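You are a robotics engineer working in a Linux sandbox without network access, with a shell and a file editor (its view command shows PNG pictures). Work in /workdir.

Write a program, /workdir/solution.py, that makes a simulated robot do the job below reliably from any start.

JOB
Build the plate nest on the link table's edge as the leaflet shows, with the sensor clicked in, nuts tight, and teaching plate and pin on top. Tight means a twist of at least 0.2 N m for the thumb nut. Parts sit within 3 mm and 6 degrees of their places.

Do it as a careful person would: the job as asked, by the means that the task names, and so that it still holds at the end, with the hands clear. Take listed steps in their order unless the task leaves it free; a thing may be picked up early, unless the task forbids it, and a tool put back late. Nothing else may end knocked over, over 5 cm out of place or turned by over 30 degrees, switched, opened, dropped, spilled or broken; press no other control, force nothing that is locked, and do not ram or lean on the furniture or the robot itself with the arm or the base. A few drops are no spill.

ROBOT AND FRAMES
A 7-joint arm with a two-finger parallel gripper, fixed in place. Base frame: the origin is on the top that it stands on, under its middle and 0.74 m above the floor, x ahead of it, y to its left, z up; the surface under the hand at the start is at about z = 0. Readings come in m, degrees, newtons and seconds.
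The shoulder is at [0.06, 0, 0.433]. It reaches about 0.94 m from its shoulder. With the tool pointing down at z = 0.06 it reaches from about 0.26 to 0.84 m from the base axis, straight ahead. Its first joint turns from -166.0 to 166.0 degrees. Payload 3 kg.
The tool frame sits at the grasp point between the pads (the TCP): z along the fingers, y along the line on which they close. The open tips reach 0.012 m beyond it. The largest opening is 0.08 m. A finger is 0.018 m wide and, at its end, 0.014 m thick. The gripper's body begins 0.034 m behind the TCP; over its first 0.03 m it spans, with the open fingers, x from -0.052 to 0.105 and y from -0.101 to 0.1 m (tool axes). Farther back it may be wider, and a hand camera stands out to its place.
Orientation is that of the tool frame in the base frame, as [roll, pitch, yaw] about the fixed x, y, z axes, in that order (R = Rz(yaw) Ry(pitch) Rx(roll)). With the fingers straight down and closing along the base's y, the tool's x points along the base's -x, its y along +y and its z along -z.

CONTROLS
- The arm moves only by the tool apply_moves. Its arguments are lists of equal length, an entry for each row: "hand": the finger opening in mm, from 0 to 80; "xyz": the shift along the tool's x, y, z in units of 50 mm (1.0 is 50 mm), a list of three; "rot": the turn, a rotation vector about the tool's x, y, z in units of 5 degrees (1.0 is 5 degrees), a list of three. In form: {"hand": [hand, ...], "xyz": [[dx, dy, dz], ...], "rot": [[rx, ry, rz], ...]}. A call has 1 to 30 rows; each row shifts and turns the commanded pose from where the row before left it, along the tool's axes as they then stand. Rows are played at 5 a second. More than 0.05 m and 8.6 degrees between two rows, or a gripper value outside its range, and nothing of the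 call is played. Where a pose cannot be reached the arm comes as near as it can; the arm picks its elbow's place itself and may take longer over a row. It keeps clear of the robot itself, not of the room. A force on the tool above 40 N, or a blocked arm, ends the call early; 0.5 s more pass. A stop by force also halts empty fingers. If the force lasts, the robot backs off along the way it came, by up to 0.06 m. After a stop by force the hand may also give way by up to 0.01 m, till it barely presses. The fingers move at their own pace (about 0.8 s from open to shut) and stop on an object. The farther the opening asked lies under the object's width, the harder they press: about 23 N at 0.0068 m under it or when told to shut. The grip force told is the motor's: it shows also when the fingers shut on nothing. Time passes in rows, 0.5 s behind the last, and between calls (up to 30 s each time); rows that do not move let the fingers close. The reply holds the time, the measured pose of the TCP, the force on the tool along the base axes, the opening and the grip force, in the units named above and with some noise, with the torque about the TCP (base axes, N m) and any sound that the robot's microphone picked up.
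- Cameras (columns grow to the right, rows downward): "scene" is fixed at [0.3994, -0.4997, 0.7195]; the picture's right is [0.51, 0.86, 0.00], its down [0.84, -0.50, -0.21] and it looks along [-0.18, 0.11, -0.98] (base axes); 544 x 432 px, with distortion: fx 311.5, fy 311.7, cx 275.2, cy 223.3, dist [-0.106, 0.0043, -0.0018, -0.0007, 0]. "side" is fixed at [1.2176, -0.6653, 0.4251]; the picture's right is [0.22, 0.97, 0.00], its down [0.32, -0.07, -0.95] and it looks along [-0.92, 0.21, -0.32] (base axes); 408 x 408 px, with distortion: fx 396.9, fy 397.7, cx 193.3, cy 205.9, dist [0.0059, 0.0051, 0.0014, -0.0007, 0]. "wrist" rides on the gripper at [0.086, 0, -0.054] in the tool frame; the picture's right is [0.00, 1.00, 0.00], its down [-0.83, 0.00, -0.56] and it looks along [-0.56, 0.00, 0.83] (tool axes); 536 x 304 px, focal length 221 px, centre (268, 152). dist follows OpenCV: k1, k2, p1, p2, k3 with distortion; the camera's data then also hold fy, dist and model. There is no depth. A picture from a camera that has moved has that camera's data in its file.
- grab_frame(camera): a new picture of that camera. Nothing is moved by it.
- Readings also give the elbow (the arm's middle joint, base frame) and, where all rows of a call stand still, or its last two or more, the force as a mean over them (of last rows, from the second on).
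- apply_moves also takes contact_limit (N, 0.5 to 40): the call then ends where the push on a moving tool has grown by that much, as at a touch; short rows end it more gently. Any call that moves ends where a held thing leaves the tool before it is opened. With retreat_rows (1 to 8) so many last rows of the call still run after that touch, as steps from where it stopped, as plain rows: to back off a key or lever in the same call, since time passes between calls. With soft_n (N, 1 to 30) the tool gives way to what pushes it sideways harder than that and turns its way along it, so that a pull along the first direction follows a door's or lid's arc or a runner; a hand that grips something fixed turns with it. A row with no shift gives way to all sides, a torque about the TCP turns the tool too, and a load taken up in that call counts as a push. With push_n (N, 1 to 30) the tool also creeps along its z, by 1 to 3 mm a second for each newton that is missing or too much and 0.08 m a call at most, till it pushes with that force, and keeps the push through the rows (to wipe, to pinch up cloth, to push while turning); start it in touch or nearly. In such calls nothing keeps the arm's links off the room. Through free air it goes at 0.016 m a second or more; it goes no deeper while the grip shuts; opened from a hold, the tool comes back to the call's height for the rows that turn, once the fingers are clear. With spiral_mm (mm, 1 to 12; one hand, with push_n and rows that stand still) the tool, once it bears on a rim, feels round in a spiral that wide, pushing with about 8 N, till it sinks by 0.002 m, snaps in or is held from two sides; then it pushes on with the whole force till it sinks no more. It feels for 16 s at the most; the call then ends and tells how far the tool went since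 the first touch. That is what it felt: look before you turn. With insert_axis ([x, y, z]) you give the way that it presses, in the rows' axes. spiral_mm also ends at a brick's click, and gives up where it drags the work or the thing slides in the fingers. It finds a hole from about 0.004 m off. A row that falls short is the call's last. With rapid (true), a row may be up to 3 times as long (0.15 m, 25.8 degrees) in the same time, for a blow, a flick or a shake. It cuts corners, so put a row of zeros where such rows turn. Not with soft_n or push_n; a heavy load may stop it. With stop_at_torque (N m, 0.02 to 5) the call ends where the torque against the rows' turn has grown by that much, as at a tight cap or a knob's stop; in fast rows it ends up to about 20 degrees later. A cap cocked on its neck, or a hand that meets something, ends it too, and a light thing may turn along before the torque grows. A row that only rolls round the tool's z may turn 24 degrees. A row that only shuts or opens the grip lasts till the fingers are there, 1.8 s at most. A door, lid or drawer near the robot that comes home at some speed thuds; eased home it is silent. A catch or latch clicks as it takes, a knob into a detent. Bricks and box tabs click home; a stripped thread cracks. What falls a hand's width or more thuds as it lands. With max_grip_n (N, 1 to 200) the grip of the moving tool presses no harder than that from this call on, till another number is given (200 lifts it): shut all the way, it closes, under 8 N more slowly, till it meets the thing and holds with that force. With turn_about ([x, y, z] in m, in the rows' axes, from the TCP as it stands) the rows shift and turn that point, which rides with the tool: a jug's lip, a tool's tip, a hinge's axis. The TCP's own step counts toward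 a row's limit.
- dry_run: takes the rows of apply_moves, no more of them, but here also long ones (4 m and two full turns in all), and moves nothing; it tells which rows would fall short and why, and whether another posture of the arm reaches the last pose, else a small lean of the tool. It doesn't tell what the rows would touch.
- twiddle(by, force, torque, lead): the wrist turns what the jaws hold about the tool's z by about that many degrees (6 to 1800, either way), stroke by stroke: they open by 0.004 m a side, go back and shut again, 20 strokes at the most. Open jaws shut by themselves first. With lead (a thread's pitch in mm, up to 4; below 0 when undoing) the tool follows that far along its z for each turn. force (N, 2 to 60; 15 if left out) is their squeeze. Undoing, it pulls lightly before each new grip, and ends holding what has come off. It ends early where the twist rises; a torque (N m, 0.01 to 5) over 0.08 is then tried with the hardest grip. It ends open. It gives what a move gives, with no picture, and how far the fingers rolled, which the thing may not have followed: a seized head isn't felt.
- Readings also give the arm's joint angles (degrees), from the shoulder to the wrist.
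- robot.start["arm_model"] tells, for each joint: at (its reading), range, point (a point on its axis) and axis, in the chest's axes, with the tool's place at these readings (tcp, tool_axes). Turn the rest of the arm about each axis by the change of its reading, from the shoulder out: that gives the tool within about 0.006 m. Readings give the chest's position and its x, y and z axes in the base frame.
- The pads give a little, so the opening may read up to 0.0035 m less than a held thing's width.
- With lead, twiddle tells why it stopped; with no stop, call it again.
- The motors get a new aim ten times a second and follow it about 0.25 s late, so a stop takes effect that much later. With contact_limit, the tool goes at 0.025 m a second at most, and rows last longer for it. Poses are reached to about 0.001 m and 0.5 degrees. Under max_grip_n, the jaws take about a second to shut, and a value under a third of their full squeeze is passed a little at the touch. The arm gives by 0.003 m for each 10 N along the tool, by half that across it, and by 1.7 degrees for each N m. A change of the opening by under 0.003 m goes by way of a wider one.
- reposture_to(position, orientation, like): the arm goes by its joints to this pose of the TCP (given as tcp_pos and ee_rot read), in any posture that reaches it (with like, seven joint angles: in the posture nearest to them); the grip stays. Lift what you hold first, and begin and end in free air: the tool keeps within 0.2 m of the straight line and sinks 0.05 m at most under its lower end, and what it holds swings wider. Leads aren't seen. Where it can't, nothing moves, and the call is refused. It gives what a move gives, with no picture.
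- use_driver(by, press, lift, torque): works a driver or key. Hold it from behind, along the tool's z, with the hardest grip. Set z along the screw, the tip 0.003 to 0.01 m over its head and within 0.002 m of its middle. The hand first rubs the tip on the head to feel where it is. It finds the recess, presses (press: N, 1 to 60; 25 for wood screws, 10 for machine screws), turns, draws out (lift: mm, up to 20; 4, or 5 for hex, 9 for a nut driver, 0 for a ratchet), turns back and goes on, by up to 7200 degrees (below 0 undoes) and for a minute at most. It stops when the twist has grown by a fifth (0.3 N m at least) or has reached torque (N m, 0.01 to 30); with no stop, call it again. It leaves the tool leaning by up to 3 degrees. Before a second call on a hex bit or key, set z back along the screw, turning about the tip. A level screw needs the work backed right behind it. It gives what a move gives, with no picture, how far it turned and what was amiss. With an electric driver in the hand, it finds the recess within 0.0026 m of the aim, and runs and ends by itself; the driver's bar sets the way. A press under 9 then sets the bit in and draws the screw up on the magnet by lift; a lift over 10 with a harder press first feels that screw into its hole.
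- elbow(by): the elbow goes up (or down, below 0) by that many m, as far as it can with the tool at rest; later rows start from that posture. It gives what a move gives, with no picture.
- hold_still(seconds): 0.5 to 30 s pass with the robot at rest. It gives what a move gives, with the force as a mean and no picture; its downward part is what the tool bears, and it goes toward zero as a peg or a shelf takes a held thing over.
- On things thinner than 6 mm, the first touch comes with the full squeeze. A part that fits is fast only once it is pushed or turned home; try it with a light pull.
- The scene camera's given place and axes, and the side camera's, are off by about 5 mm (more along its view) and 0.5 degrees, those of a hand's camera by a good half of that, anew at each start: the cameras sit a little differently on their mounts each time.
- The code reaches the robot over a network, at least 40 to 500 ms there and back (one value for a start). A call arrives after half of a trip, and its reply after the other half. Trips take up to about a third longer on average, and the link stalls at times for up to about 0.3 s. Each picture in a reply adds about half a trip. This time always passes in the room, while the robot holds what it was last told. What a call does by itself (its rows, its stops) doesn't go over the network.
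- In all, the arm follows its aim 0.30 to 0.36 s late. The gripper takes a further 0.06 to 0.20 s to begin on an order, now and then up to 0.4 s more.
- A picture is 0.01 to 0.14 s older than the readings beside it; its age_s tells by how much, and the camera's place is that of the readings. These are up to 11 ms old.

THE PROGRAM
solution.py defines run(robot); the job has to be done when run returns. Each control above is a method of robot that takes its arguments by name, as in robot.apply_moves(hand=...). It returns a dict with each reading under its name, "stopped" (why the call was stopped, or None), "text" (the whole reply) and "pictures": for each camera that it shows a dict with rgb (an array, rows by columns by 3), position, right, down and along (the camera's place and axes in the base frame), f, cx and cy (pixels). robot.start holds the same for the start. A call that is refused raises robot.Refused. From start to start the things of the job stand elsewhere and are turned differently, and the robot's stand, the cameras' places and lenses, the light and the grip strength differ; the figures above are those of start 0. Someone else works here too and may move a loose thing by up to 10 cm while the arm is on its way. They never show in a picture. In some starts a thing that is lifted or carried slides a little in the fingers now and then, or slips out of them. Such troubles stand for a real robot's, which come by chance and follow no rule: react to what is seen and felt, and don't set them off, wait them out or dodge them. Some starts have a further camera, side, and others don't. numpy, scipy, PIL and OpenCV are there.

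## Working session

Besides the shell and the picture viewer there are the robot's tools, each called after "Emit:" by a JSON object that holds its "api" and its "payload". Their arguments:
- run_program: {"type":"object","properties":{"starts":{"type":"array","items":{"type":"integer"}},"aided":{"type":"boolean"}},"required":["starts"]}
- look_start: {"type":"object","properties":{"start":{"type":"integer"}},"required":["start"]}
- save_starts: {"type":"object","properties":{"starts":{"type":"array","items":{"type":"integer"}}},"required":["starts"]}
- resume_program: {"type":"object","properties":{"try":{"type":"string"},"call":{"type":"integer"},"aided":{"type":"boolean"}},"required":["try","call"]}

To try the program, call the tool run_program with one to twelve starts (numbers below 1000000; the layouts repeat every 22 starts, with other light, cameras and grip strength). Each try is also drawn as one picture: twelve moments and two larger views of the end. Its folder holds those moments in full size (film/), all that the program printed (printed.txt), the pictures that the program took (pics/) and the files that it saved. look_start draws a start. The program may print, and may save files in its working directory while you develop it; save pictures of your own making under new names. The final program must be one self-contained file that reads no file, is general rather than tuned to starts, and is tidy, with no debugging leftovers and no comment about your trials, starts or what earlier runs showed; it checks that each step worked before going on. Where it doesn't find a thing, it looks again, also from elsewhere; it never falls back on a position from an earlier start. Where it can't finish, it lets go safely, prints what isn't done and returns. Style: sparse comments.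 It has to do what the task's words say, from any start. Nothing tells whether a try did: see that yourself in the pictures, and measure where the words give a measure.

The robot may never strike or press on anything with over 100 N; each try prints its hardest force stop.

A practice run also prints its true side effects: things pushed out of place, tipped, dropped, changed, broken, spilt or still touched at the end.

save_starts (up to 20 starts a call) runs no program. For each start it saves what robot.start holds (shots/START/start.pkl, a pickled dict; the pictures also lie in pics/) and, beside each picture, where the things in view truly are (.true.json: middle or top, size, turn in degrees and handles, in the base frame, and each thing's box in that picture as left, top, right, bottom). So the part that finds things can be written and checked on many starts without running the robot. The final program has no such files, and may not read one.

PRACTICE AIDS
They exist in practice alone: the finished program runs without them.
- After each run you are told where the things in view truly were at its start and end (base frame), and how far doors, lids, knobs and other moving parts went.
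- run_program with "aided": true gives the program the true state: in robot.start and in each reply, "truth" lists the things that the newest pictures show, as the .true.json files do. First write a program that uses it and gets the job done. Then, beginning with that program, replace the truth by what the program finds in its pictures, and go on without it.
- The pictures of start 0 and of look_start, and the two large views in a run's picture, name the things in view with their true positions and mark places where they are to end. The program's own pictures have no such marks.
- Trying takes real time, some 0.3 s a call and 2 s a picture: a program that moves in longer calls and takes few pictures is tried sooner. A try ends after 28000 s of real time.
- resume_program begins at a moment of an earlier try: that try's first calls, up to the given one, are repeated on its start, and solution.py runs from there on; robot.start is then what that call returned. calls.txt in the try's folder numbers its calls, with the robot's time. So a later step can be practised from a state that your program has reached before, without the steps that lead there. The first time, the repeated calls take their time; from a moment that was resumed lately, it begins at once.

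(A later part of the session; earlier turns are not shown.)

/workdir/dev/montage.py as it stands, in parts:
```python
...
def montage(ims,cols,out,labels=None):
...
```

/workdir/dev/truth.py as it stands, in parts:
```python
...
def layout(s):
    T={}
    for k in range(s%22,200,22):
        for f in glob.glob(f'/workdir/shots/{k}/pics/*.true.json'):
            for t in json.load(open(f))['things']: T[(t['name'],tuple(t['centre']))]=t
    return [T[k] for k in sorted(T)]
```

```bash
cd /workdir && ls -la . src dev && cat src/a_geom.py
```

```text
.:
total 56
drwxr-xr-x  9 agent agent  4096 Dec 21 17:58 .
drwxr-xr-x 22 root  root   4096 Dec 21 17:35 ..
drwxr-xr-x  2 agent agent  4096 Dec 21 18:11 dev
drwxr-xr-x  2 agent agent  4096 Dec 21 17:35 pics
drwxr-xr-x 19 agent agent  4096 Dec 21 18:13 runs
drwxr-xr-x 42 agent agent  4096 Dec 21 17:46 shots
-rw-r--r--  1 agent agent 18254 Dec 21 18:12 solution.py
drwxr-xr-x  2 agent agent  4096 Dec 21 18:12 src
drwxr-xr-x  3 agent agent  4096 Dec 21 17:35 start0
drwxr-xr-x  2 agent agent  4096 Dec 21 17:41 view

dev:
total 44
drwxr-xr-x 2 agent agent 4096 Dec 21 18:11 .
drwxr-xr-x 9 agent agent 4096 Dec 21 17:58 ..
-rw-r--r-- 1 agent agent 3969 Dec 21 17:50 base.py
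-rw-r--r-- 1 agent agent  200 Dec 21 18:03 cam0.npy
-rw-r--r-- 1 agent agent  409 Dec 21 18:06 load.py
-rw-r--r-- 1 agent agent 7548 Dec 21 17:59 measure.py
-rw-r--r-- 1 agent agent  766 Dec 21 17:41 montage.py
-rw-r--r-- 1 agent agent 1062 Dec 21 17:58 ortho.py
-rw-r--r-- 1 agent agent 1076 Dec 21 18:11 survey.py
-rw-r--r-- 1 agent agent  278 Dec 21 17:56 truth.py

src:
total 28
drwxr-xr-x 2 agent agent 4096 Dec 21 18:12 .
drwxr-xr-x 9 agent agent 4096 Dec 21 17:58 ..
-rw-r--r-- 1 agent agent 7731 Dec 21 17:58 a_geom.py
-rw-r--r-- 1 agent agent 3743 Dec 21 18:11 b_parts.py
-rw-r--r-- 1 agent agent 5702 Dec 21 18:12 c_arm.py
"""Builds the hand-off plate nest: finds the parts by fitting their shapes to pictures, then fits them in order."""
import itertools

import cv2
import numpy as np
from scipy.spatial.transform import Rotation

MM = 0.001
DEG = np.pi / 180
UP = np.array([0.0, 0.0, 1.0])


# ---------------------------------------------------------------- frames

def unit(v):
    v = np.asarray(v, float)
    return v / np.maximum(np.linalg.norm(v, axis=-1, keepdims=True), 1e-12)


def frame(position=(0, 0, 0), rotation=None):
    T = np.eye(4)
    T[:3, 3] = position
    if rotation is not None:
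        T[:3, :3] = rotation
    return T


def shift(x=0.0, y=0.0, z=0.0):
    return frame((x, y, z))


def turn(x=0.0, y=0.0, z=0.0):
    return frame(rotation=cv2.Rodrigues(np.array([x, y, z], float))[0])


def twist(v):
    return shift(*v[:3]) @ turn(*v[3:])


def inverse(T):
    return frame(-T[:3, :3].T @ T[:3, 3], T[:3, :3].T)


def apply(T, points):
    return np.asarray(points, float) @ T[:3, :3].T + T[:3, 3]


def rotvec(R):
    return Rotation.from_matrix(R[:3, :3]).as_rotvec()


def angle_between(A, B):
    return float(np.arccos(np.clip((np.sum(A[:3, :3] * B[:3, :3]) - 1) / 2, -1, 1)))


def distance(A, B):
    return float(np.linalg.norm(A[:3, 3] - B[:3, 3]))


def blend(A, B, t):
    step = turn(*(t * rotvec(A[:3, :3].T @ B[:3, :3])))
    return frame((1 - t) * A[:3, 3] + t * B[:3, 3], (A @ step)[:3, :3])


def grid(*axes):
    return np.stack(np.meshgrid(*axes, indexing='ij'), -1).reshape(-1, len(axes))


# ---------------------------------------------------------------- shapes (sizes in mm)

def loft(lower, upper):
    return np.array([lower, upper], float) * MM


def prism(outline, z0, z1):
    return loft([(x, y, z0) for x, y in outline], [(x, y, z1) for x, y in outline])


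def box(x0, x1, y0, y1, z0, z1):
    return prism([(x0, y0), (x1, y0), (x1, y1), (x0, y1)], z0, z1)


def ring(radius, z, x=0.0, y=0.0, sides=24):
    a = np.arange(sides) * 2 * np.pi / sides
    return [(x + radius * np.cos(t), y + radius * np.sin(t), z) for t in a]


def square(half, z, x=0.0, y=0.0):
    return [(x + i * half, y + j * half, z) for i, j in ((-1, -1), (1, -1), (1, 1), (-1, 1))]


def cone(r0, z0, r1, z1, x=0.0, y=0.0, sides=24):
    return loft(ring(r0, z0, x, y, sides), ring(r1, z1, x, y, sides))


def rod(radius, z0, z1, x=0.0, y=0.0, sides=24):
    return cone(radius, z0, radius, z1, x, y, sides)


def along(a, b, spacing):
    count = max(1, int(np.linalg.norm(b - a) / spacing + 0.37))
    return a + (b - a) * ((np.arange(count) + 0.5) / count)[:, None]


def face_planes(solid):
    """Outward planes of a loft: its sides, then its two ends."""
    lower, upper = solid
    normals = np.cross(np.roll(upper, -1, 0) - lower, upper - np.roll(lower, -1, 0))
    ends = [np.cross(r - r[0], np.roll(r, -1, 0) - r[0]).sum(0) for r in solid]
    normals = unit(np.vstack([normals, ends]) * 1e6)
    anchors = np.vstack([lower, lower[0], upper[0]])
    normals *= np.sign(np.sum(normals * (anchors - solid.mean((0, 1))), 1))[:, None]
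    return np.c_[normals, -np.sum(normals * anchors, 1)]


class Shape:
    """A union of convex lofts, with marks (rims of holes, prints) on faces that look up."""

    def __init__(self, solids, marks=(), spacing=2.0):
        self.solids = solids
        self.planes = [face_planes(s) for s in solids]
        self.corners = np.vstack([s.reshape(-1, 3) for s in solids])
        self.low, self.high = self.corners.min(0), self.corners.max(0)
        self.centre = (self.low + self.high) / 2
        self.radius = np.linalg.norm(self.corners - self.centre, axis=1).max()
        self._sample_edges(marks, spacing * MM)

    def _sample_edges(self, marks, spacing):
        edges = []
        for solid, planes in zip(self.solids, self.planes):
            n, normal = len(solid[0]), planes[:, :3]
            for i in range(n):
                edges.append((solid[0, i], solid[1, i], normal[i], normal[i - 1], False))
                edges += [(solid[k, i], solid[k, (i + 1) % n], normal[i], normal[n + k], False) for k in (0, 1)]
        for mark in marks:
            mark = np.array(mark) * MM
            edges += [(a, b, UP, UP, True) for a, b in zip(mark, np.roll(mark, -1, 0))]
        rows = []
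        for a, b, n1, n2, mark in edges:
            points = along(a, b, spacing)
            tail = np.r_[unit(b - a), n1, n2, np.linalg.norm(b - a) / len(points), mark]
            rows.append(np.c_[points, np.tile(tail, (len(points), 1))])
        rows = np.vstack(rows)
        point, tangent, n1, n2, mark = rows[:, :3], rows[:, 3:6], rows[:, 6:9], rows[:, 9:12], rows[:, 13] > 0
        # How much of a small circle round an edge is solid tells a true edge from a seam between lofts.
        a = (np.arange(36) + 0.5) * 10 * DEG
        circle = np.cos(a)[:, None, None] * n1 + np.sin(a)[:, None, None] * np.cross(tangent, n1)
        filled = (self.depth((point + 0.2 * MM * circle).reshape(-1, 3)) < 0).reshape(36, -1).mean(0)
        smooth = (np.sum(n1 * n2, 1) > 0.84) & ~mark
        keep = mark | (smooth & (filled < 0.51)) | (filled < 0.43) | ((filled > 0.6) & (filled < 0.9))
        self.point, self.tangent, self.n1, self.n2 = point[keep], tangent[keep], n1[keep], n2[keep]
        self.length, self.smooth = rows[keep, 12], smooth[keep]
        self.clear = unit(np.where((filled > 0.6)[:, None], 0 * n1 + 1e-3 * UP, n1 + n2))[keep]
        self.hollow = (filled > 0.6)[keep]

    def depth(self, points):
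        """Signed distance from the surface; outside it never reads too large."""
        return np.min([(points @ p[:, :3].T + p[:, 3]).max(1) for p in self.planes], 0)

    def hides(self, eye, points, slack=0.1 * MM):
        """Which points the shape hides from the eye."""
        rays = points - eye
        t = np.clip(rays @ (self.centre - eye) / np.maximum(np.sum(rays * rays, 1), 1e-12), 0, 1)
        near = np.flatnonzero(np.linalg.norm(eye + t[:, None] * rays - self.centre, axis=1) < self.radius - min(slack, 0))
        hidden = np.zeros(len(points), bool)
        for p in self.planes if len(near) else ():
            rate = rays[near] @ p[:, :3].T
            rate[np.abs(rate) < 1e-12] = 1e-12
            t = -(p[:, :3] @ eye + p[:, 3] + slack) / rate
            hidden[near] |= np.where(rate < 0, t, 0).max(1) < np.where(rate > 0, t, 1).min(1)
        return hidden

    def seen_edges(self, eye):
        """Indices of the edge samples that show from the eye."""
        ray = eye - self.point
        f1, f2 = np.sum(ray * self.n1, 1), np.sum(ray * self.n2, 1)
        index = np.flatnonzero(np.where(self.smooth, f1 * f2 < 0, (f1 > 0) | (f2 > 0)))
        return index[~self.hides(eye, self.point[index])]

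    def skin(self, spacing):
        """Points all over the surface."""
        points = [self.corners]
        for lower, upper in self.solids:
            for a, b, c, d in zip(lower, np.roll(lower, -1, 0), upper, np.roll(upper, -1, 0)):
                points += [along(a, b, spacing), along(c, d, spacing), along(a, c, spacing)]
                points += [along(a + t * (c - a), b + t * (d - b), spacing)
                           for t in np.linspace(0, 1, int(np.linalg.norm(c - a) / spacing) + 2)[1:-1]]
            for end in (lower, upper):
                rim = np.vstack([along(a, b, spacing) for a, b in zip(end, np.roll(end, -1, 0))])
                points += [along(end.mean(0), p, spacing) for p in rim]
        points = np.vstack(points)
        points = points[self.depth(points) > -0.1 * MM]
        count = len(self.corners)
        first = np.unique(np.round(points[count:] / (0.7 * spacing)), axis=0, return_index=True)[1]
        return np.vstack([points[:count], points[count:][first]])
```

```bash
cd /workdir && cat src/b_parts.py src/c_arm.py dev/load.py dev/truth.py dev/montage.py
```

```text
# ---------------------------------------------------------------- the kit and its surroundings

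SIDES = (-1, 1)
CORNERS = ((-1, 1), (1, 1), (1, -1), (-1, -1))
STUD_X, GUIDE_X, GUIDE_Y = 30.0, 61.4, 40.25
BRACKET_Z, DECK_Z, STUD_Z = 51.8, 79.8, 92.0


def stud_holes(z):
    return [ring(8.6, z)] + [ring(3.45, z, i * STUD_X, 0, 16) for i in SIDES]


def link_shape():
    solids = [box(-123, 123, -26, 103.6, 32.5, 44.9), box(-56, 56, -30.6, 26, 44.9, BRACKET_Z),
              box(-56, 56, -30.6, -26, 24.4, 44.9)]
    for i in SIDES:
        solids += [rod(2.9, BRACKET_Z, STUD_Z, i * STUD_X, 0, 16), box(i * 93.5, i * 116.5, -40, -16, 0, 3),
                   box(i * 93.5, i * 116.5, -16, 94, 0, 32.5)]
    marks = [ring(8.4, BRACKET_Z), ring(7, 44.9, -70, 72.1)]
    marks += [ring(4.15, 44.9, i * 105.2, y, 12) for i in SIDES for y in (0.1, 80.5)]
    return Shape(solids, marks, 3.0)


def deck_shape():
    wing = [(35.9, -24.9), (48, -53.4), (71, -53.4), (75, -49.4), (75, 49.4), (71, 53.4), (48, 53.4), (35.9, 24.9)]
    solids = [box(-35.9, 35.9, -24.9, 24.9, 0, 10)] + [prism([(i * x, y) for x, y in wing], 0, 10) for i in SIDES]
    return Shape(solids, stud_holes(10) + [square(6.3, 10, i * GUIDE_X, j * GUIDE_Y) for i, j in CORNERS], 3.0)


def guide_shape():
    wall = [(10.9, 32.4), (10.9, 42.6), (6.8, 42.6), (3.1, 38.1), (3.1, 32.4)]
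    mitre = [(u, u, z) for u, z in wall]
    return Shape([box(-5.9, 5.9, -5.9, 5.9, 0, 12), box(-10.9, 10.9, -10.9, 10.9, 12, 32.4),
                  loft([(u, -10.9, z) for u, z in wall], mitre), loft([(-10.9, u, z) for u, z in wall], mitre)])


def leaflet_shape():
    side = [(-96, 0), (57, 265), (60, 263), (-92, 0)]
    return Shape([loft([(-210, y, z) for y, z in side], [(210, y, z) for y, z in side])], spacing=12.0)


LINK = link_shape()
LEAFLET = leaflet_shape()
HOLDER = Shape([box(-100, 100, -50, 50, 0, 18.6)], [square(6.6, 18.6, x, -27.5) for x in (-75, -25, 25, 75)], 4.0)
LEAFLET_BULK = Shape([loft(*[[(x, -98, 0), (x, 56, 267), (x, 62, 264), (x, 98, 0)] for x in (-212, 212)])], spacing=50.0)
STAND = Shape([box(-202, 152, -128, 218, 72, 101), rod(110, 0, 72), rod(40, 101, 900, -150, 170, 12),
               box(-95, 132, -95, 95, 101, 118), box(-90, 60, -68, 68, 118, 200), rod(70, 118, 330, 60, 0, 12)],
              spacing=50.0)
SHAPES = {
    'sensor': Shape([rod(7.9, 0, 33.6), cone(7.9, 33.6, 7.0, 36)], [ring(5.9, 36)]),
    'spacer': Shape([box(-43, 43, -21.8, 21.8, 0, 18)], stud_holes(18), 2.5),
    'deck': deck_shape(),
    'nut': Shape([rod(12.9, 3.5, 16.6), rod(9, 0, 3.5)], [ring(3.1, 16.6, sides=16)]),
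    'guide': guide_shape(),
    'plate': Shape([box(-63.9, 63.9, -42.6, 42.6, 0, 7.2), rod(14, 7.2, 29.7)], [ring(5.1, 29.7)], 3.0),
    'pin': Shape([rod(4.85, 0, 18), rod(8, 18, 37), cone(8, 37, 0.8, 50)]),
}


def finger_solids(side, gap):
    def section(y0, y1, x, z):
        return [(-x, side * (gap / 2 + y0), z), (x, side * (gap / 2 + y0), z),
                (x, side * (gap / 2 + y1), z), (-x, side * (gap / 2 + y1), z)]
    return [loft(section(0, 14, 9, 11.7), section(0, 14, 9, -6)),
            loft(section(7, 14.5, 9, -6), section(15, 26, 10.5, -23)),
            loft(section(9, 26, 10.5, -23), section(9, 26, 10.5, -36))]


def hand_solids():
    def section(x, y, z):
        return [(-x, -y, z), (x, -y, z), (x, y, z), (-x, y, z)]
    camera = [(71, -66), (93, -51), (108, -72), (86, -87)]
    return [loft(section(18, 98, -34), section(23, 103, -46)), loft(section(23, 103, -46), section(32, 104, -120)),
            box(-53, -20, -18, 18, -80, -43), loft(*[[(x, y, z) for x, z in camera] for y in (-14, 14)]),
            box(28, 80, -6, 6, -100, -70), box(-45, 45, -94, 94, -152, -112), rod(48, -300, -112, sides=12)]


# ---------------------------------------------------------------- the arm

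CAMERA = frame((0.086, 0, -0.054), np.array([[0, 1, 0], [-0.8273, 0, -0.5617], [-0.5617, 0, 0.8273]]).T)


def tool_pose(position, yaw, pitch=0.0):
    """Fingers down, the camera towards yaw; a positive pitch lifts the camera."""
    return shift(*position) @ turn(z=yaw) @ turn(x=np.pi) @ turn(y=pitch)


def reading_pose(reading):
    return frame(reading['tcp_pos'], Rotation.from_euler('xyz', reading['ee_rot'], degrees=True).as_matrix())


class Kinematics:
    def __init__(self, start):
        model = start['arm_model']
        chest = frame(start['chest position'], np.array(start['chest axes']).T)
        self.rest, self.limits = np.radians(model['at']), np.radians(model['range'])
        self.points, self.axes = apply(chest, model['point']), unit(np.array(model['axis']) @ chest[:3, :3].T)
        self.tool = chest @ frame(model['tcp'], np.array(model['tool_axes']).T)
        self.shoulder = self.points[0]

    def forward(self, q):
        """The tool's pose, and a point on each joint's axis with that axis."""
        R, t, points, axes = np.eye(3), np.zeros(3), np.zeros((7, 3)), np.zeros((7, 3))
        for i in range(7):
            points[i], axes[i] = R @ self.points[i] + t, R @ self.axes[i]
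            R = R @ cv2.Rodrigues(self.axes[i] * (q[i] - self.rest[i]))[0]
            t = points[i] - R @ self.points[i]
        return frame(t, R) @ self.tool, points, axes

    def solve(self, pose, seed):
        """Joint angles near the seed that reach the pose with the elbow up, or None."""
        low, high = self.limits[:, 0] + 3 * DEG, self.limits[:, 1] - 3 * DEG
        low[3], high[3] = 36 * DEG, self.limits[3, 1] - 1.5 * DEG
        q, weight, last = np.clip(seed, low, high), np.array([1, 1, 0.15, 1, 1, 1, 1]), np.inf
        for step in range(40):
            tool, points, axes = self.forward(q)
            error = np.r_[pose[:3, 3] - tool[:3, 3], 0.3 * cv2.Rodrigues(pose[:3, :3] @ tool[:3, :3].T)[0][:, 0]]
            size = np.linalg.norm(error)
            if size < 0.4 * MM:
                return q
            if step > 5 and size > 0.97 * last:
                return None
            last = size
            arms = tool[:3, 3] - points
            linear = axes[:, [1, 2, 0]] * arms[:, [2, 0, 1]] - axes[:, [2, 0, 1]] * arms[:, [1, 2, 0]]
            J = np.r_[linear.T, 0.3 * axes.T] * weight
            change = weight * (J.T @ np.linalg.solve(J @ J.T + 1e-4 * np.eye(6), error))
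            q = np.clip(q + change * min(1, 0.5 / np.abs(change).max()), low, high)
        return None

    def reach(self, pose):
        wrist = pose[:3, 3] - 0.207 * pose[:3, 2] - self.shoulder
        if np.linalg.norm(wrist) > 0.81:
            return None
        azimuth = np.arctan2(wrist[1], wrist[0])
        roll = azimuth - np.arctan2(-pose[0, 1], pose[1, 1])
        roll = (roll + 225 * DEG) % (2 * np.pi) - 225 * DEG
        far = np.clip((np.hypot(wrist[0], wrist[1]) - 0.2) / 0.55, 0, 1)
        return self.solve(pose, np.array([azimuth, 1.1 * far, 0, 2.8 - 1.7 * far, 0, 0.2 + 0.7 * far, roll]))

    def links(self, q):
        """Spheres round the wrist and the forearm."""
        _, points, axes = self.forward(q)
        wrist, elbow = points[5], points[3]
        centres = [wrist + 0.06 * axes[5], wrist - 0.06 * axes[5], (wrist + points[6]) / 2,
                   0.75 * wrist + 0.25 * elbow, 0.5 * wrist + 0.5 * elbow, 0.25 * wrist + 0.75 * elbow, elbow]
        return np.array(centres), np.array([0.068, 0.068, 0.065, 0.095, 0.085, 0.08, 0.09])


class Arm:
    """Plays poses as rows and keeps track of the pose that is commanded."""

    def __init__(self, robot):
        self.robot = robot
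        self.model = Kinematics(robot.start)
        self.opening = 80.0
        self.take(robot.start, rebase=True)

    def take(self, reading, rebase=False):
        self.reading = reading
        self.pose = reading_pose(reading)
        self.joints = np.radians(reading['joint angles'])
        self.gap = reading['finger_gap'] / MM
        if rebase or reading['stopped']:
            self.aim = self.pose
        return reading

    def play(self, poses, opening=None, step=45 * MM, **options):
        """Moves through the poses; False if the arm was stopped on the way."""
        self.opening = self.opening if opening is None else float(np.clip(opening, 0, 80))
        path = [self.aim]
        for pose in poses:
            start = path[-1]
            count = int(np.ceil(max(distance(start, pose) / step, angle_between(start, pose) / (8.3 * DEG), 0.5) - 1e-6))
            path += [blend(start, pose, (i + 1) / count) for i in range(count)]
        for first in range(0, len(path) - 1, 30):
            part = path[first:first + 31]
            rows = [inverse(a) @ b for a, b in zip(part, part[1:])]
            reading = self.robot.apply_moves(
                hand=[self.opening] * len(rows), xyz=[np.round(r[:3, 3] / (50 * MM), 7).tolist() for r in rows],
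                rot=[np.round(rotvec(r) / (5 * DEG), 7).tolist() for r in rows], **options)
            self.aim = part[-1]
            if self.take(reading)['stopped']:
                return False
        return True

    def grip(self, opening, **options):
        return self.play([self.aim], opening, **options)

    def reposture(self, pose, joints):
        angles = Rotation.from_matrix(pose[:3, :3]).as_euler('xyz', degrees=True)
        self.take(self.robot.reposture_to(position=pose[:3, 3].tolist(), orientation=angles.tolist(),
                                          like=np.degrees(joints).tolist()))
        if not self.reading['stopped']:
            self.aim = pose
import glob,os,sys
os.environ['OPENBLAS_NUM_THREADS']='1'
def source(): return ''.join(open(f).read() for f in sorted(glob.glob('/workdir/src/[a-z]_*.py')))
if __name__=='__main__':
    s=source()
    for f in sys.argv[1:]: s+='\n\n'+open(f).read()
    open('/workdir/solution.py','w').write(s)
else:
    for f in sorted(glob.glob('/workdir/src/[a-z]_*.py')): exec(compile(open(f).read(),f,'exec'),globals())
import json,glob,numpy as np
def layout(s):
    T={}
    for k in range(s%22,200,22):
        for f in glob.glob(f'/workdir/shots/{k}/pics/*.true.json'):
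            for t in json.load(open(f))['things']: T[(t['name'],tuple(t['centre']))]=t
    return [T[k] for k in sorted(T)]
import cv2,sys,numpy as np
def montage(ims,cols,out,labels=None):
    h=max(i.shape[0] for i in ims);w=max(i.shape[1] for i in ims)
    rows=(len(ims)+cols-1)//cols
    M=np.zeros((rows*h,cols*w,3),np.uint8)
    for k,i in enumerate(ims):
        i=i.copy()
        if labels: cv2.putText(i,str(labels[k]),(4,16),0,0.55,(0,255,255),1)
        M[k//cols*h:k//cols*h+i.shape[0],k%cols*w:k%cols*w+i.shape[1]]=i
    cv2.imwrite(out,M)
if __name__=='__main__':
    out=sys.argv[1];cols=int(sys.argv[2]);sc=float(sys.argv[3])
    fs=sys.argv[4:]
    ims=[cv2.resize(cv2.imread(f),None,fx=sc,fy=sc,interpolation=cv2.INTER_CUBIC if sc>1 else cv2.INTER_AREA) for f in fs]
    montage(ims,cols,out,[f.split('/')[-1][:-4] if 'shots' not in f else f.split('/')[1] for f in fs])
```

```bash
cd /workdir && cat dev/survey.py dev/measure.py; ls runs; ls runs/008_start1
```

```text
import pickle,time
def run(robot):
    arm=Arm(robot);log=[];K=arm.model
    C=np.array([t['centre'] for t in robot.start['truth'] if t['name']!='leaflet'])
    az=np.arctan2(C[:,1],C[:,0]-.06);mid=(az.min()+az.max())/2
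    def go(T):
        q=K.reach(T)
        if q is None: print('unreach');return
        n=int(np.abs(q-arm.joints).max()/(7*DEG))+2
        ok=arm.play([K.forward(arm.joints+(q-arm.joints)*i/n)[0] for i in range(1,n)]+[T])
        print(ok,n,(distance(T,arm.pose)/MM).__round__(1),np.degrees(q).round(),arm.reading['joint angles'],arm.reading['time'],time.time()%1000)
        r=robot.grab_frame(camera='wrist');log.append(dict(pic=r['pictures']['wrist'],pose=arm.pose,gap=arm.gap,truth=r.get('truth')))
    T=arm.aim.copy();T[2,3]=max(T[2,3],.35);arm.play([T])
    for r,z,a,p,y in[(.43,.35,-35,22,0),(.43,.35,0,22,0),(.43,.35,35,22,0),(.66,.31,27,15,0),(.66,.31,0,15,0),(.66,.31,-27,15,0)]:
        a=mid+a*DEG
        go(tool_pose((.06+r*np.cos(a),r*np.sin(a),z),a+np.pi+y,p*DEG))
    pickle.dump(dict(start=robot.start,log=log),open('log.pkl','wb'))
import sys,pickle,json,numpy as np,cv2
sys.path[:0]=['/workdir/src','/workdir/dev']
from a_geom import *
from montage import montage
S4=[(-1,-1),(1,-1),(1,1),(-1,1)]
def link(p):
    s=[box(-p['w'],p['w'],p['y0'],p['y1'],p['zb'],p['zt']),box(-p['bw'],p['bw'],p['by0'],p['by1'],p['zt'],p['bz']),box(-p['bw'],p['bw'],p['by0'],p['y0'],p['lz'],p['zt'])]
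    for i in(-1,1):
        s+=[rod(p['sr'],p['bz'],p['sz'],i*p['sx'],0,16),box(i*p['fx']-p['fw'],i*p['fx']+p['fw'],p['fy'],-15,0,3),box(i*p['fx']-p['fw'],i*p['fx']+p['fw'],p['ly'],93,0,p['zb'])]
    m=[ring(p['hr'],p['bz']),ring(p['dr'],p['zt'],p['dx'],p['dy'])]+[ring(p['cr'],p['zt'],i*p['cx'],y,12) for i in(-1,1) for y in(p['cy0'],p['cy1'])]
    m+=[ring(p['kr'],p['bz'],i*p['kx'],j*p['ky'],8) for i,j in S4]
    return Shape(s,m)
def spacer(p): return Shape([box(-p['a'],p['a'],-p['b'],p['b'],0,p['h'])],[ring(p['r'],p['h'])]+[ring(p['q'],p['h'],i*p['x'],0,16) for i in(-1,1)])
def deck(p):
    a,b,c,w,x0,x1=[p[k] for k in('a','b','c','w','x0','x1')]
    s=[box(-x0,x0,-w,w,0,p['h'])]+[prism([(i*x,y) for x,y in[(x0,-w),(x1,-b),(a-c,-b),(a,c-b),(a,b-c),(a-c,b),(x1,b),(x0,w)]],0,p['h']) for i in(-1,1)]
    return Shape(s,[ring(p['r'],p['h'])]+[ring(p['q'],p['h'],i*p['x'],0,16) for i in(-1,1)]+[square(p['s'],p['h'],i*p['gx'],j*p['gy']) for i,j in S4])
def nut(p): return Shape([rod(p['r'],p['z'],p['h']),rod(p['q'],0,p['z'])],[ring(p['hr'],p['h'],sides=16)],1.5)
def pin(p): return Shape([rod(p['q'],0,p['z']),rod(p['r'],p['z'],p['z2']),cone(p['r'],p['z2'],p['t'],p['h'])],[],1.5)
def sensor(p): return Shape([rod(p['r'],0,p['z']),cone(p['r'],p['z'],p['t'],p['h'])],[ring(p['q'],p['h'])],1.5)
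def guide(p):
    a=p['a'];sec=[(a,p['z1']),(a,p['h']),(p['t'],p['h']),(p['w'],p['z2']),(p['w'],p['z1'])]
    return Shape([box(-p['g'],p['g'],-p['g'],p['g'],0,p['z0']),box(-a,a,-a,a,p['z0'],p['z1']),loft([(u,-a,z) for u,z in sec],[(u,u,z) for u,z in sec]),loft([(-a,u,z) for u,z in sec],[(u,u,z) for u,z in sec])],[],1.5)
def plate(p): return Shape([box(-p['a'],p['a'],-p['b'],p['b'],0,p['z']),rod(p['r'],p['z'],p['h'])],[ring(p['q'],p['h'])])
def holder(p): return Shape([box(-p['a'],p['a'],-p['b'],p['b'],0,p['h'])],[square(p['s'],p['h'],p['x%d'%i],p['y']) for i in range(4)]+[ring(p['r0'],p['h'],p['u0'],p['v']),ring(p['r1'],p['h'],p['u1'],p['v'])])
D=dict(link=dict(w=123,y0=-26,y1=102,zb=34,zt=45,bw=56,by0=-30,by1=26,bz=51,lz=27,sr=3,sz=91,sx=30,fx=105,fw=12,fy=-42,ly=-15,hr=8.6,dr=7.3,dx=-72,dy=72,cr=4.3,cx=105,cy0=0,cy1=80,kr=1.6,kx=49,ky=18),
 spacer=dict(a=43,b=22,h=18,r=8.7,q=3.6,x=30),deck=dict(a=75,b=53.5,c=4,w=25,x0=36,x1=48,h=10,r=8.7,q=3.6,x=30,s=6.3,gx=61.5,gy=40.5),
 nut=dict(r=13.2,z=5,h=17,q=8,hr=3.2),pin=dict(q=5,z=15,r=8,z2=37,t=1,h=50),sensor=dict(r=8,z=34,t=6.5,h=36,q=5.5),
 guide=dict(a=11,g=6,z0=10,z1=31,z2=37,h=43,t=7,w=3),plate=dict(a=64,b=43,z=8,r=14,h=30,q=5.3),holder=dict(a=100,b=50,h=19,s=6.5,x0=-75,x1=-25,x2=25,x3=75,y=-25,r0=5.5,u0=-45,v=22,r1=8.5,u1=50))
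def project(T,f,P):
    q=(P-T[:3,3])@T[:3,:3];return q[:,:2]/q[:,2:]*f+[268,152]
def main(logf,objs,iters=14):
    L=pickle.load(open(logf,'rb'))
    for l in L:
        p=l['pic'];l['T']=frame(p['position'],np.c_[p['right'],p['down'],p['along']]);l['im']=cv2.GaussianBlur(p['rgb'].astype('f4'),(0,0),.6)
    kinds=sorted(set(o['kind'] for o in objs))
    keys=[(k,n) for k in kinds for n in D[k]]
    cam=np.zeros(9)
    def pj(v,o,P,cam,dp):
        T=frame((dp[0]+o['x'][0],dp[1]+o['x'][1],0))@turn(z=o['x'][2]+dp[2])
        return project(L[v]['T']@twist(cam[:6]),220.6*(1+cam[6]),apply(T,P))+cam[7:9]*220
    D0={k:dict(D[k]) for k in D}
    for it in range(iters):
        sig=max(.7,4*.72**it);free=it>=4
        sh={k:globals()[k](D[k]) for k in kinds};dsh={}
        for k,n in keys:
            q=dict(D[k]);q[n]+=1e-4;s=globals()[k](q)
            if len(s.point)!=len(sh[k].point):print('count',k,n);dsh[k,n]=0*sh[k].point
            else:dsh[k,n]=(s.point-sh[k].point)/1e-7
        N=9+3*len(objs)+len(keys);H=np.zeros((N,N));g=np.zeros(N);res=[];ims=[]
        for oi,o in enumerate(objs):
            s=sh[o['kind']];T=frame((*o['x'][:2],0))@turn(z=o['x'][2])
            for v in o['views']:
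                eye=apply(inverse(T)@L[v]['T']@twist(cam[:6]),[0,0,0]);ix=s.seen_edges(eye);P=s.point[ix]
                z3=np.zeros(3);u=pj(v,o,P,cam,z3);t=unit(pj(v,o,P+1e-4*s.tangent[ix],cam,z3)-u);n=np.c_[-t[:,1],t[:,0]]
                ok=(u[:,0]>5)&(u[:,0]<530)&(u[:,1]>5)&((u[:,1]<212)|((abs(u[:,0]-268)<75)&(u[:,1]<298)))
                st=np.arange(-10,10.1,.25);q=(u[:,None]+st[None,:,None]*n[:,None]).astype('f4')
                pr=sum(cv2.remap(L[v]['im'],*(q+k*t[:,None]).astype('f4').transpose(2,0,1).copy(),cv2.INTER_CUBIC) for k in(-1,0,1))/3
                G=np.linalg.norm(pr[:,4:]-pr[:,:-4],axis=2);sc=st[2:-2]
                pk=np.zeros_like(G);pk[:,1:-1]=(G[:,1:-1]>=G[:,:-2])&(G[:,1:-1]>G[:,2:])
                W=pk*G/(G+15)*np.exp(-.5*(sc/(1.5*sig))**2);j=W.argmax(1).clip(1,G.shape[1]-2);r=np.arange(len(j))
                a,b,c=G[r,j-1],G[r,j],G[r,j+1];e=sc[j]+.25*np.clip(.5*(a-c)/np.minimum(a-2*b+c,-1e-6),-1,1)
                w=ok*(b>4)*b/(b+15)/(1+(e/sig/.7)**2)**2
                J=np.zeros((len(P),N))
                for k in range(9):J[:,k]=((pj(v,o,P,cam+1e-6*np.eye(9)[k],z3)-u)*n).sum(1)/1e-6
                for k in range(3):J[:,9+3*oi+k]=((pj(v,o,P,cam,1e-6*np.eye(3)[k])-u)*n).sum(1)/1e-6
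                for k,key in enumerate(keys):
                    if key[0]==o['kind']:J[:,9+3*len(objs)+k]=((pj(v,o,P+1e-6*dsh[key][ix],cam,z3)-u)*n).sum(1)/1e-6
                H+=J.T@(J*w[:,None]);g+=J.T@(w*e);res.append((o['kind'],v,round(float(np.sqrt((w*e*e).sum()/w.sum())),2)))
                if it==iters-1:
                    lo=np.maximum(u[ok].min(0)-6,0).astype(int);hi=(u[ok].max(0)+6).astype(int);z=380/max(hi-lo)
                    im=cv2.resize(L[v]['pic']['rgb'][lo[1]:hi[1],lo[0]:hi[0],::-1],None,fx=z,fy=z,interpolation=cv2.INTER_CUBIC)
                    for pt,ww in zip(u[ok],w[ok]):cv2.circle(im,tuple(((pt-lo+.5)*z-.5).round().astype(int)),1,(0,255,0) if ww>.1 else(255,0,255),-1)
                    ims.append(im[::-1,::-1])
        pw=np.r_[[1e4]*3,[1e3]*3,[FP if free else 1e12]*3,[1e2,1e2,1e-1]*len(objs),[(1e5 if free else 1e12) if key not in FIX else 1e13 for key in keys]]
        x0=np.r_[cam,np.zeros(3*len(objs)),[(D[k][n]-D0[k][n])*1e-3 for k,n in keys]]
        d=np.linalg.solve(H+np.diag(pw),g-pw*x0);cam+=d[:9]
        for oi,o in enumerate(objs):o['x']=o['x']+d[9+3*oi:12+3*oi]
        for k,key in enumerate(keys):D[key[0]][key[1]]+=d[9+3*len(objs)+k]*1e3
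    print('cam mm',(cam[:3]*1e3).round(2),'deg',(cam[3:6]/DEG).round(3),'f',cam[6].round(4),'c',(cam[7:]*220).round(2));print(res)
    for o in objs:print(o['kind'],o['x'][:2].round(4),(o['x'][2]/DEG).round(2))
    for k in kinds:print(k,{n:round(float(v),2) for n,v in D[k].items()})
    montage(ims,5,'/workdir/view/a.png');return cam
FP=1e2
FIX=[('spacer','a'),('spacer','h'),('deck','a'),('deck','h')]
if __name__=='__main__':
    def O(k,x,y,a,v):return dict(kind=k,x=np.array([x,y,a*DEG]),views=v)
    cam=main('/workdir/runs/006_start0/log.pkl',[O('link',.3,-.35,0,range(7)),O('spacer',.059,-.31,-179,[7,8]),O('deck',.035,-.192,-176,[9,10]),O('nut',.203,-.487,0,[11,12,13]),O('pin',.398,-.444,0,[14,15,16]),
      O('guide',.426,-.524,-104,[17,18,19]),O('guide',.622,-.535,-26,[20,21,22,23]),O('sensor',.727,-.307,0,[24,25]),O('plate',.542,-.298,-16,[26,27,28]),O('holder',.6,-.43,0,[29,5])],18)
    np.save('/workdir/dev/cam0.npy',cam)
002_start1
004_start2
005_start2
006_start0
007_start0
008_start1
008_start11
008_start13
008_start14
008_start17
008_start3
008_start4
008_start5
008_start6
008_start7
008_start8
008_start9
calls.txt
film
film.png
log.pkl
pics
printed.txt
solution.py
```

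```bash
cd /workdir && cat > /tmp/m.py <<'E'
import sys,pickle,cv2,numpy as np
sys.path.insert(0,'dev')
from montage import montage
for name,ss in (('a',[1,3,4]),('b',[5,8,14])):
    ims=[];lab=[]
    for s in ss:
        L=pickle.load(open(f'runs/008_start{s}/log.pkl','rb'))
        for k,l in enumerate(L['log']):
            ims.append(l['pic']['rgb'][:,:,::-1]);lab.append(f'{s}.{k}')
    montage(ims,3,f'view/{name}.png',lab)
E
python3 /tmp/m.py; python3 -c "
import sys;sys.path.insert(0,'dev')
from truth import *
for t in layout(14): print(t)
"
```

```text
{'name': 'corner guide', 'centre': [0.267, 0.265, 0.022], 'size': [0.022, 0.022, 0.043], 'yaw': 102.0, 'tilt': 0, 'foot_top_z': [0.0, 0.043], 'box': [209, 200, 222, 215]}
{'name': 'corner guide', 'centre': [0.394, 0.422, 0.022], 'size': [0.022, 0.022, 0.043], 'yaw': -28.0, 'tilt': 0, 'foot_top_z': [0.0, 0.043], 'box': [170, 272, 186, 284]}
{'name': 'corner guide', 'centre': [0.415, 0.238, 0.011], 'size': [0.022, 0.022, 0.043], 'yaw': -70.0, 'tilt': 90, 'foot_top_z': [0.0, 0.022], 'box': [153, 208, 167, 224]}
{'name': 'corner guide', 'centre': [0.465, 0.451, 0.022], 'size': [0.022, 0.022, 0.043], 'yaw': -163.0, 'tilt': 0, 'foot_top_z': [0.0, 0.043], 'box': [142, 291, 160, 305]}
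{'name': 'height spacer', 'centre': [0.741, 0.345, 0.009], 'size': [0.086, 0.044, 0.018], 'yaw': 175.0, 'tilt': 0, 'foot_top_z': [0.0, 0.018], 'box': [28, 274, 65, 302]}
{'name': 'leaflet', 'centre': [0.554, -0.008, 0.133], 'size': [0.42, 0.193, 0.265], 'yaw': -178.0, 'tilt': 0, 'foot_top_z': [0.0, 0.265], 'box': [165, 63, 320, 209]}
{'name': 'nest deck', 'centre': [0.851, 0.18, 0.005], 'size': [0.15, 0.107, 0.01], 'yaw': -86.0, 'tilt': 0, 'foot_top_z': [0.0, 0.01], 'box': [-5, 213, 32, 274]}
{'name': 'parts holder', 'centre': [0.25, 0.38, 0.01], 'size': [0.2, 0.1, 0.019], 'yaw': 180.0, 'tilt': 0, 'foot_top_z': [0.0, 0.019], 'box': [189, 218, 276, 279]}
{'name': 'plate sensor', 'centre': [0.122, 0.443, 0.018], 'size': [0.016, 0.016, 0.036], 'yaw': 141.0, 'tilt': 0, 'foot_top_z': [0.0, 0.036], 'box': [286, 250, 292, 260]}
{'name': 'teaching pin', 'centre': [0.406, 0.172, 0.025], 'size': [0.016, 0.016, 0.05], 'yaw': -50.0, 'tilt': 0, 'foot_top_z': [0.0, 0.05], 'box': [153, 187, 163, 198]}
{'name': 'teaching plate', 'centre': [0.295, 0.167, 0.015], 'size': [0.128, 0.086, 0.03], 'yaw': -178.0, 'tilt': 0, 'foot_top_z': [0.0, 0.03], 'box': [174, 165, 225, 204]}
{'name': 'thumb nut', 'centre': [0.172, 0.476, 0.009], 'size': [0.027, 0.027, 0.017], 'yaw': 54.0, 'tilt': 0, 'foot_top_z': [0.0, 0.017], 'box': [268, 268, 279, 280]}
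{'name': 'thumb nut', 'centre': [0.493, 0.343, 0.009], 'size': [0.027, 0.027, 0.017], 'yaw': -164.0, 'tilt': 0, 'foot_top_z': [0.0, 0.017], 'box': [131, 255, 143, 267]}
```

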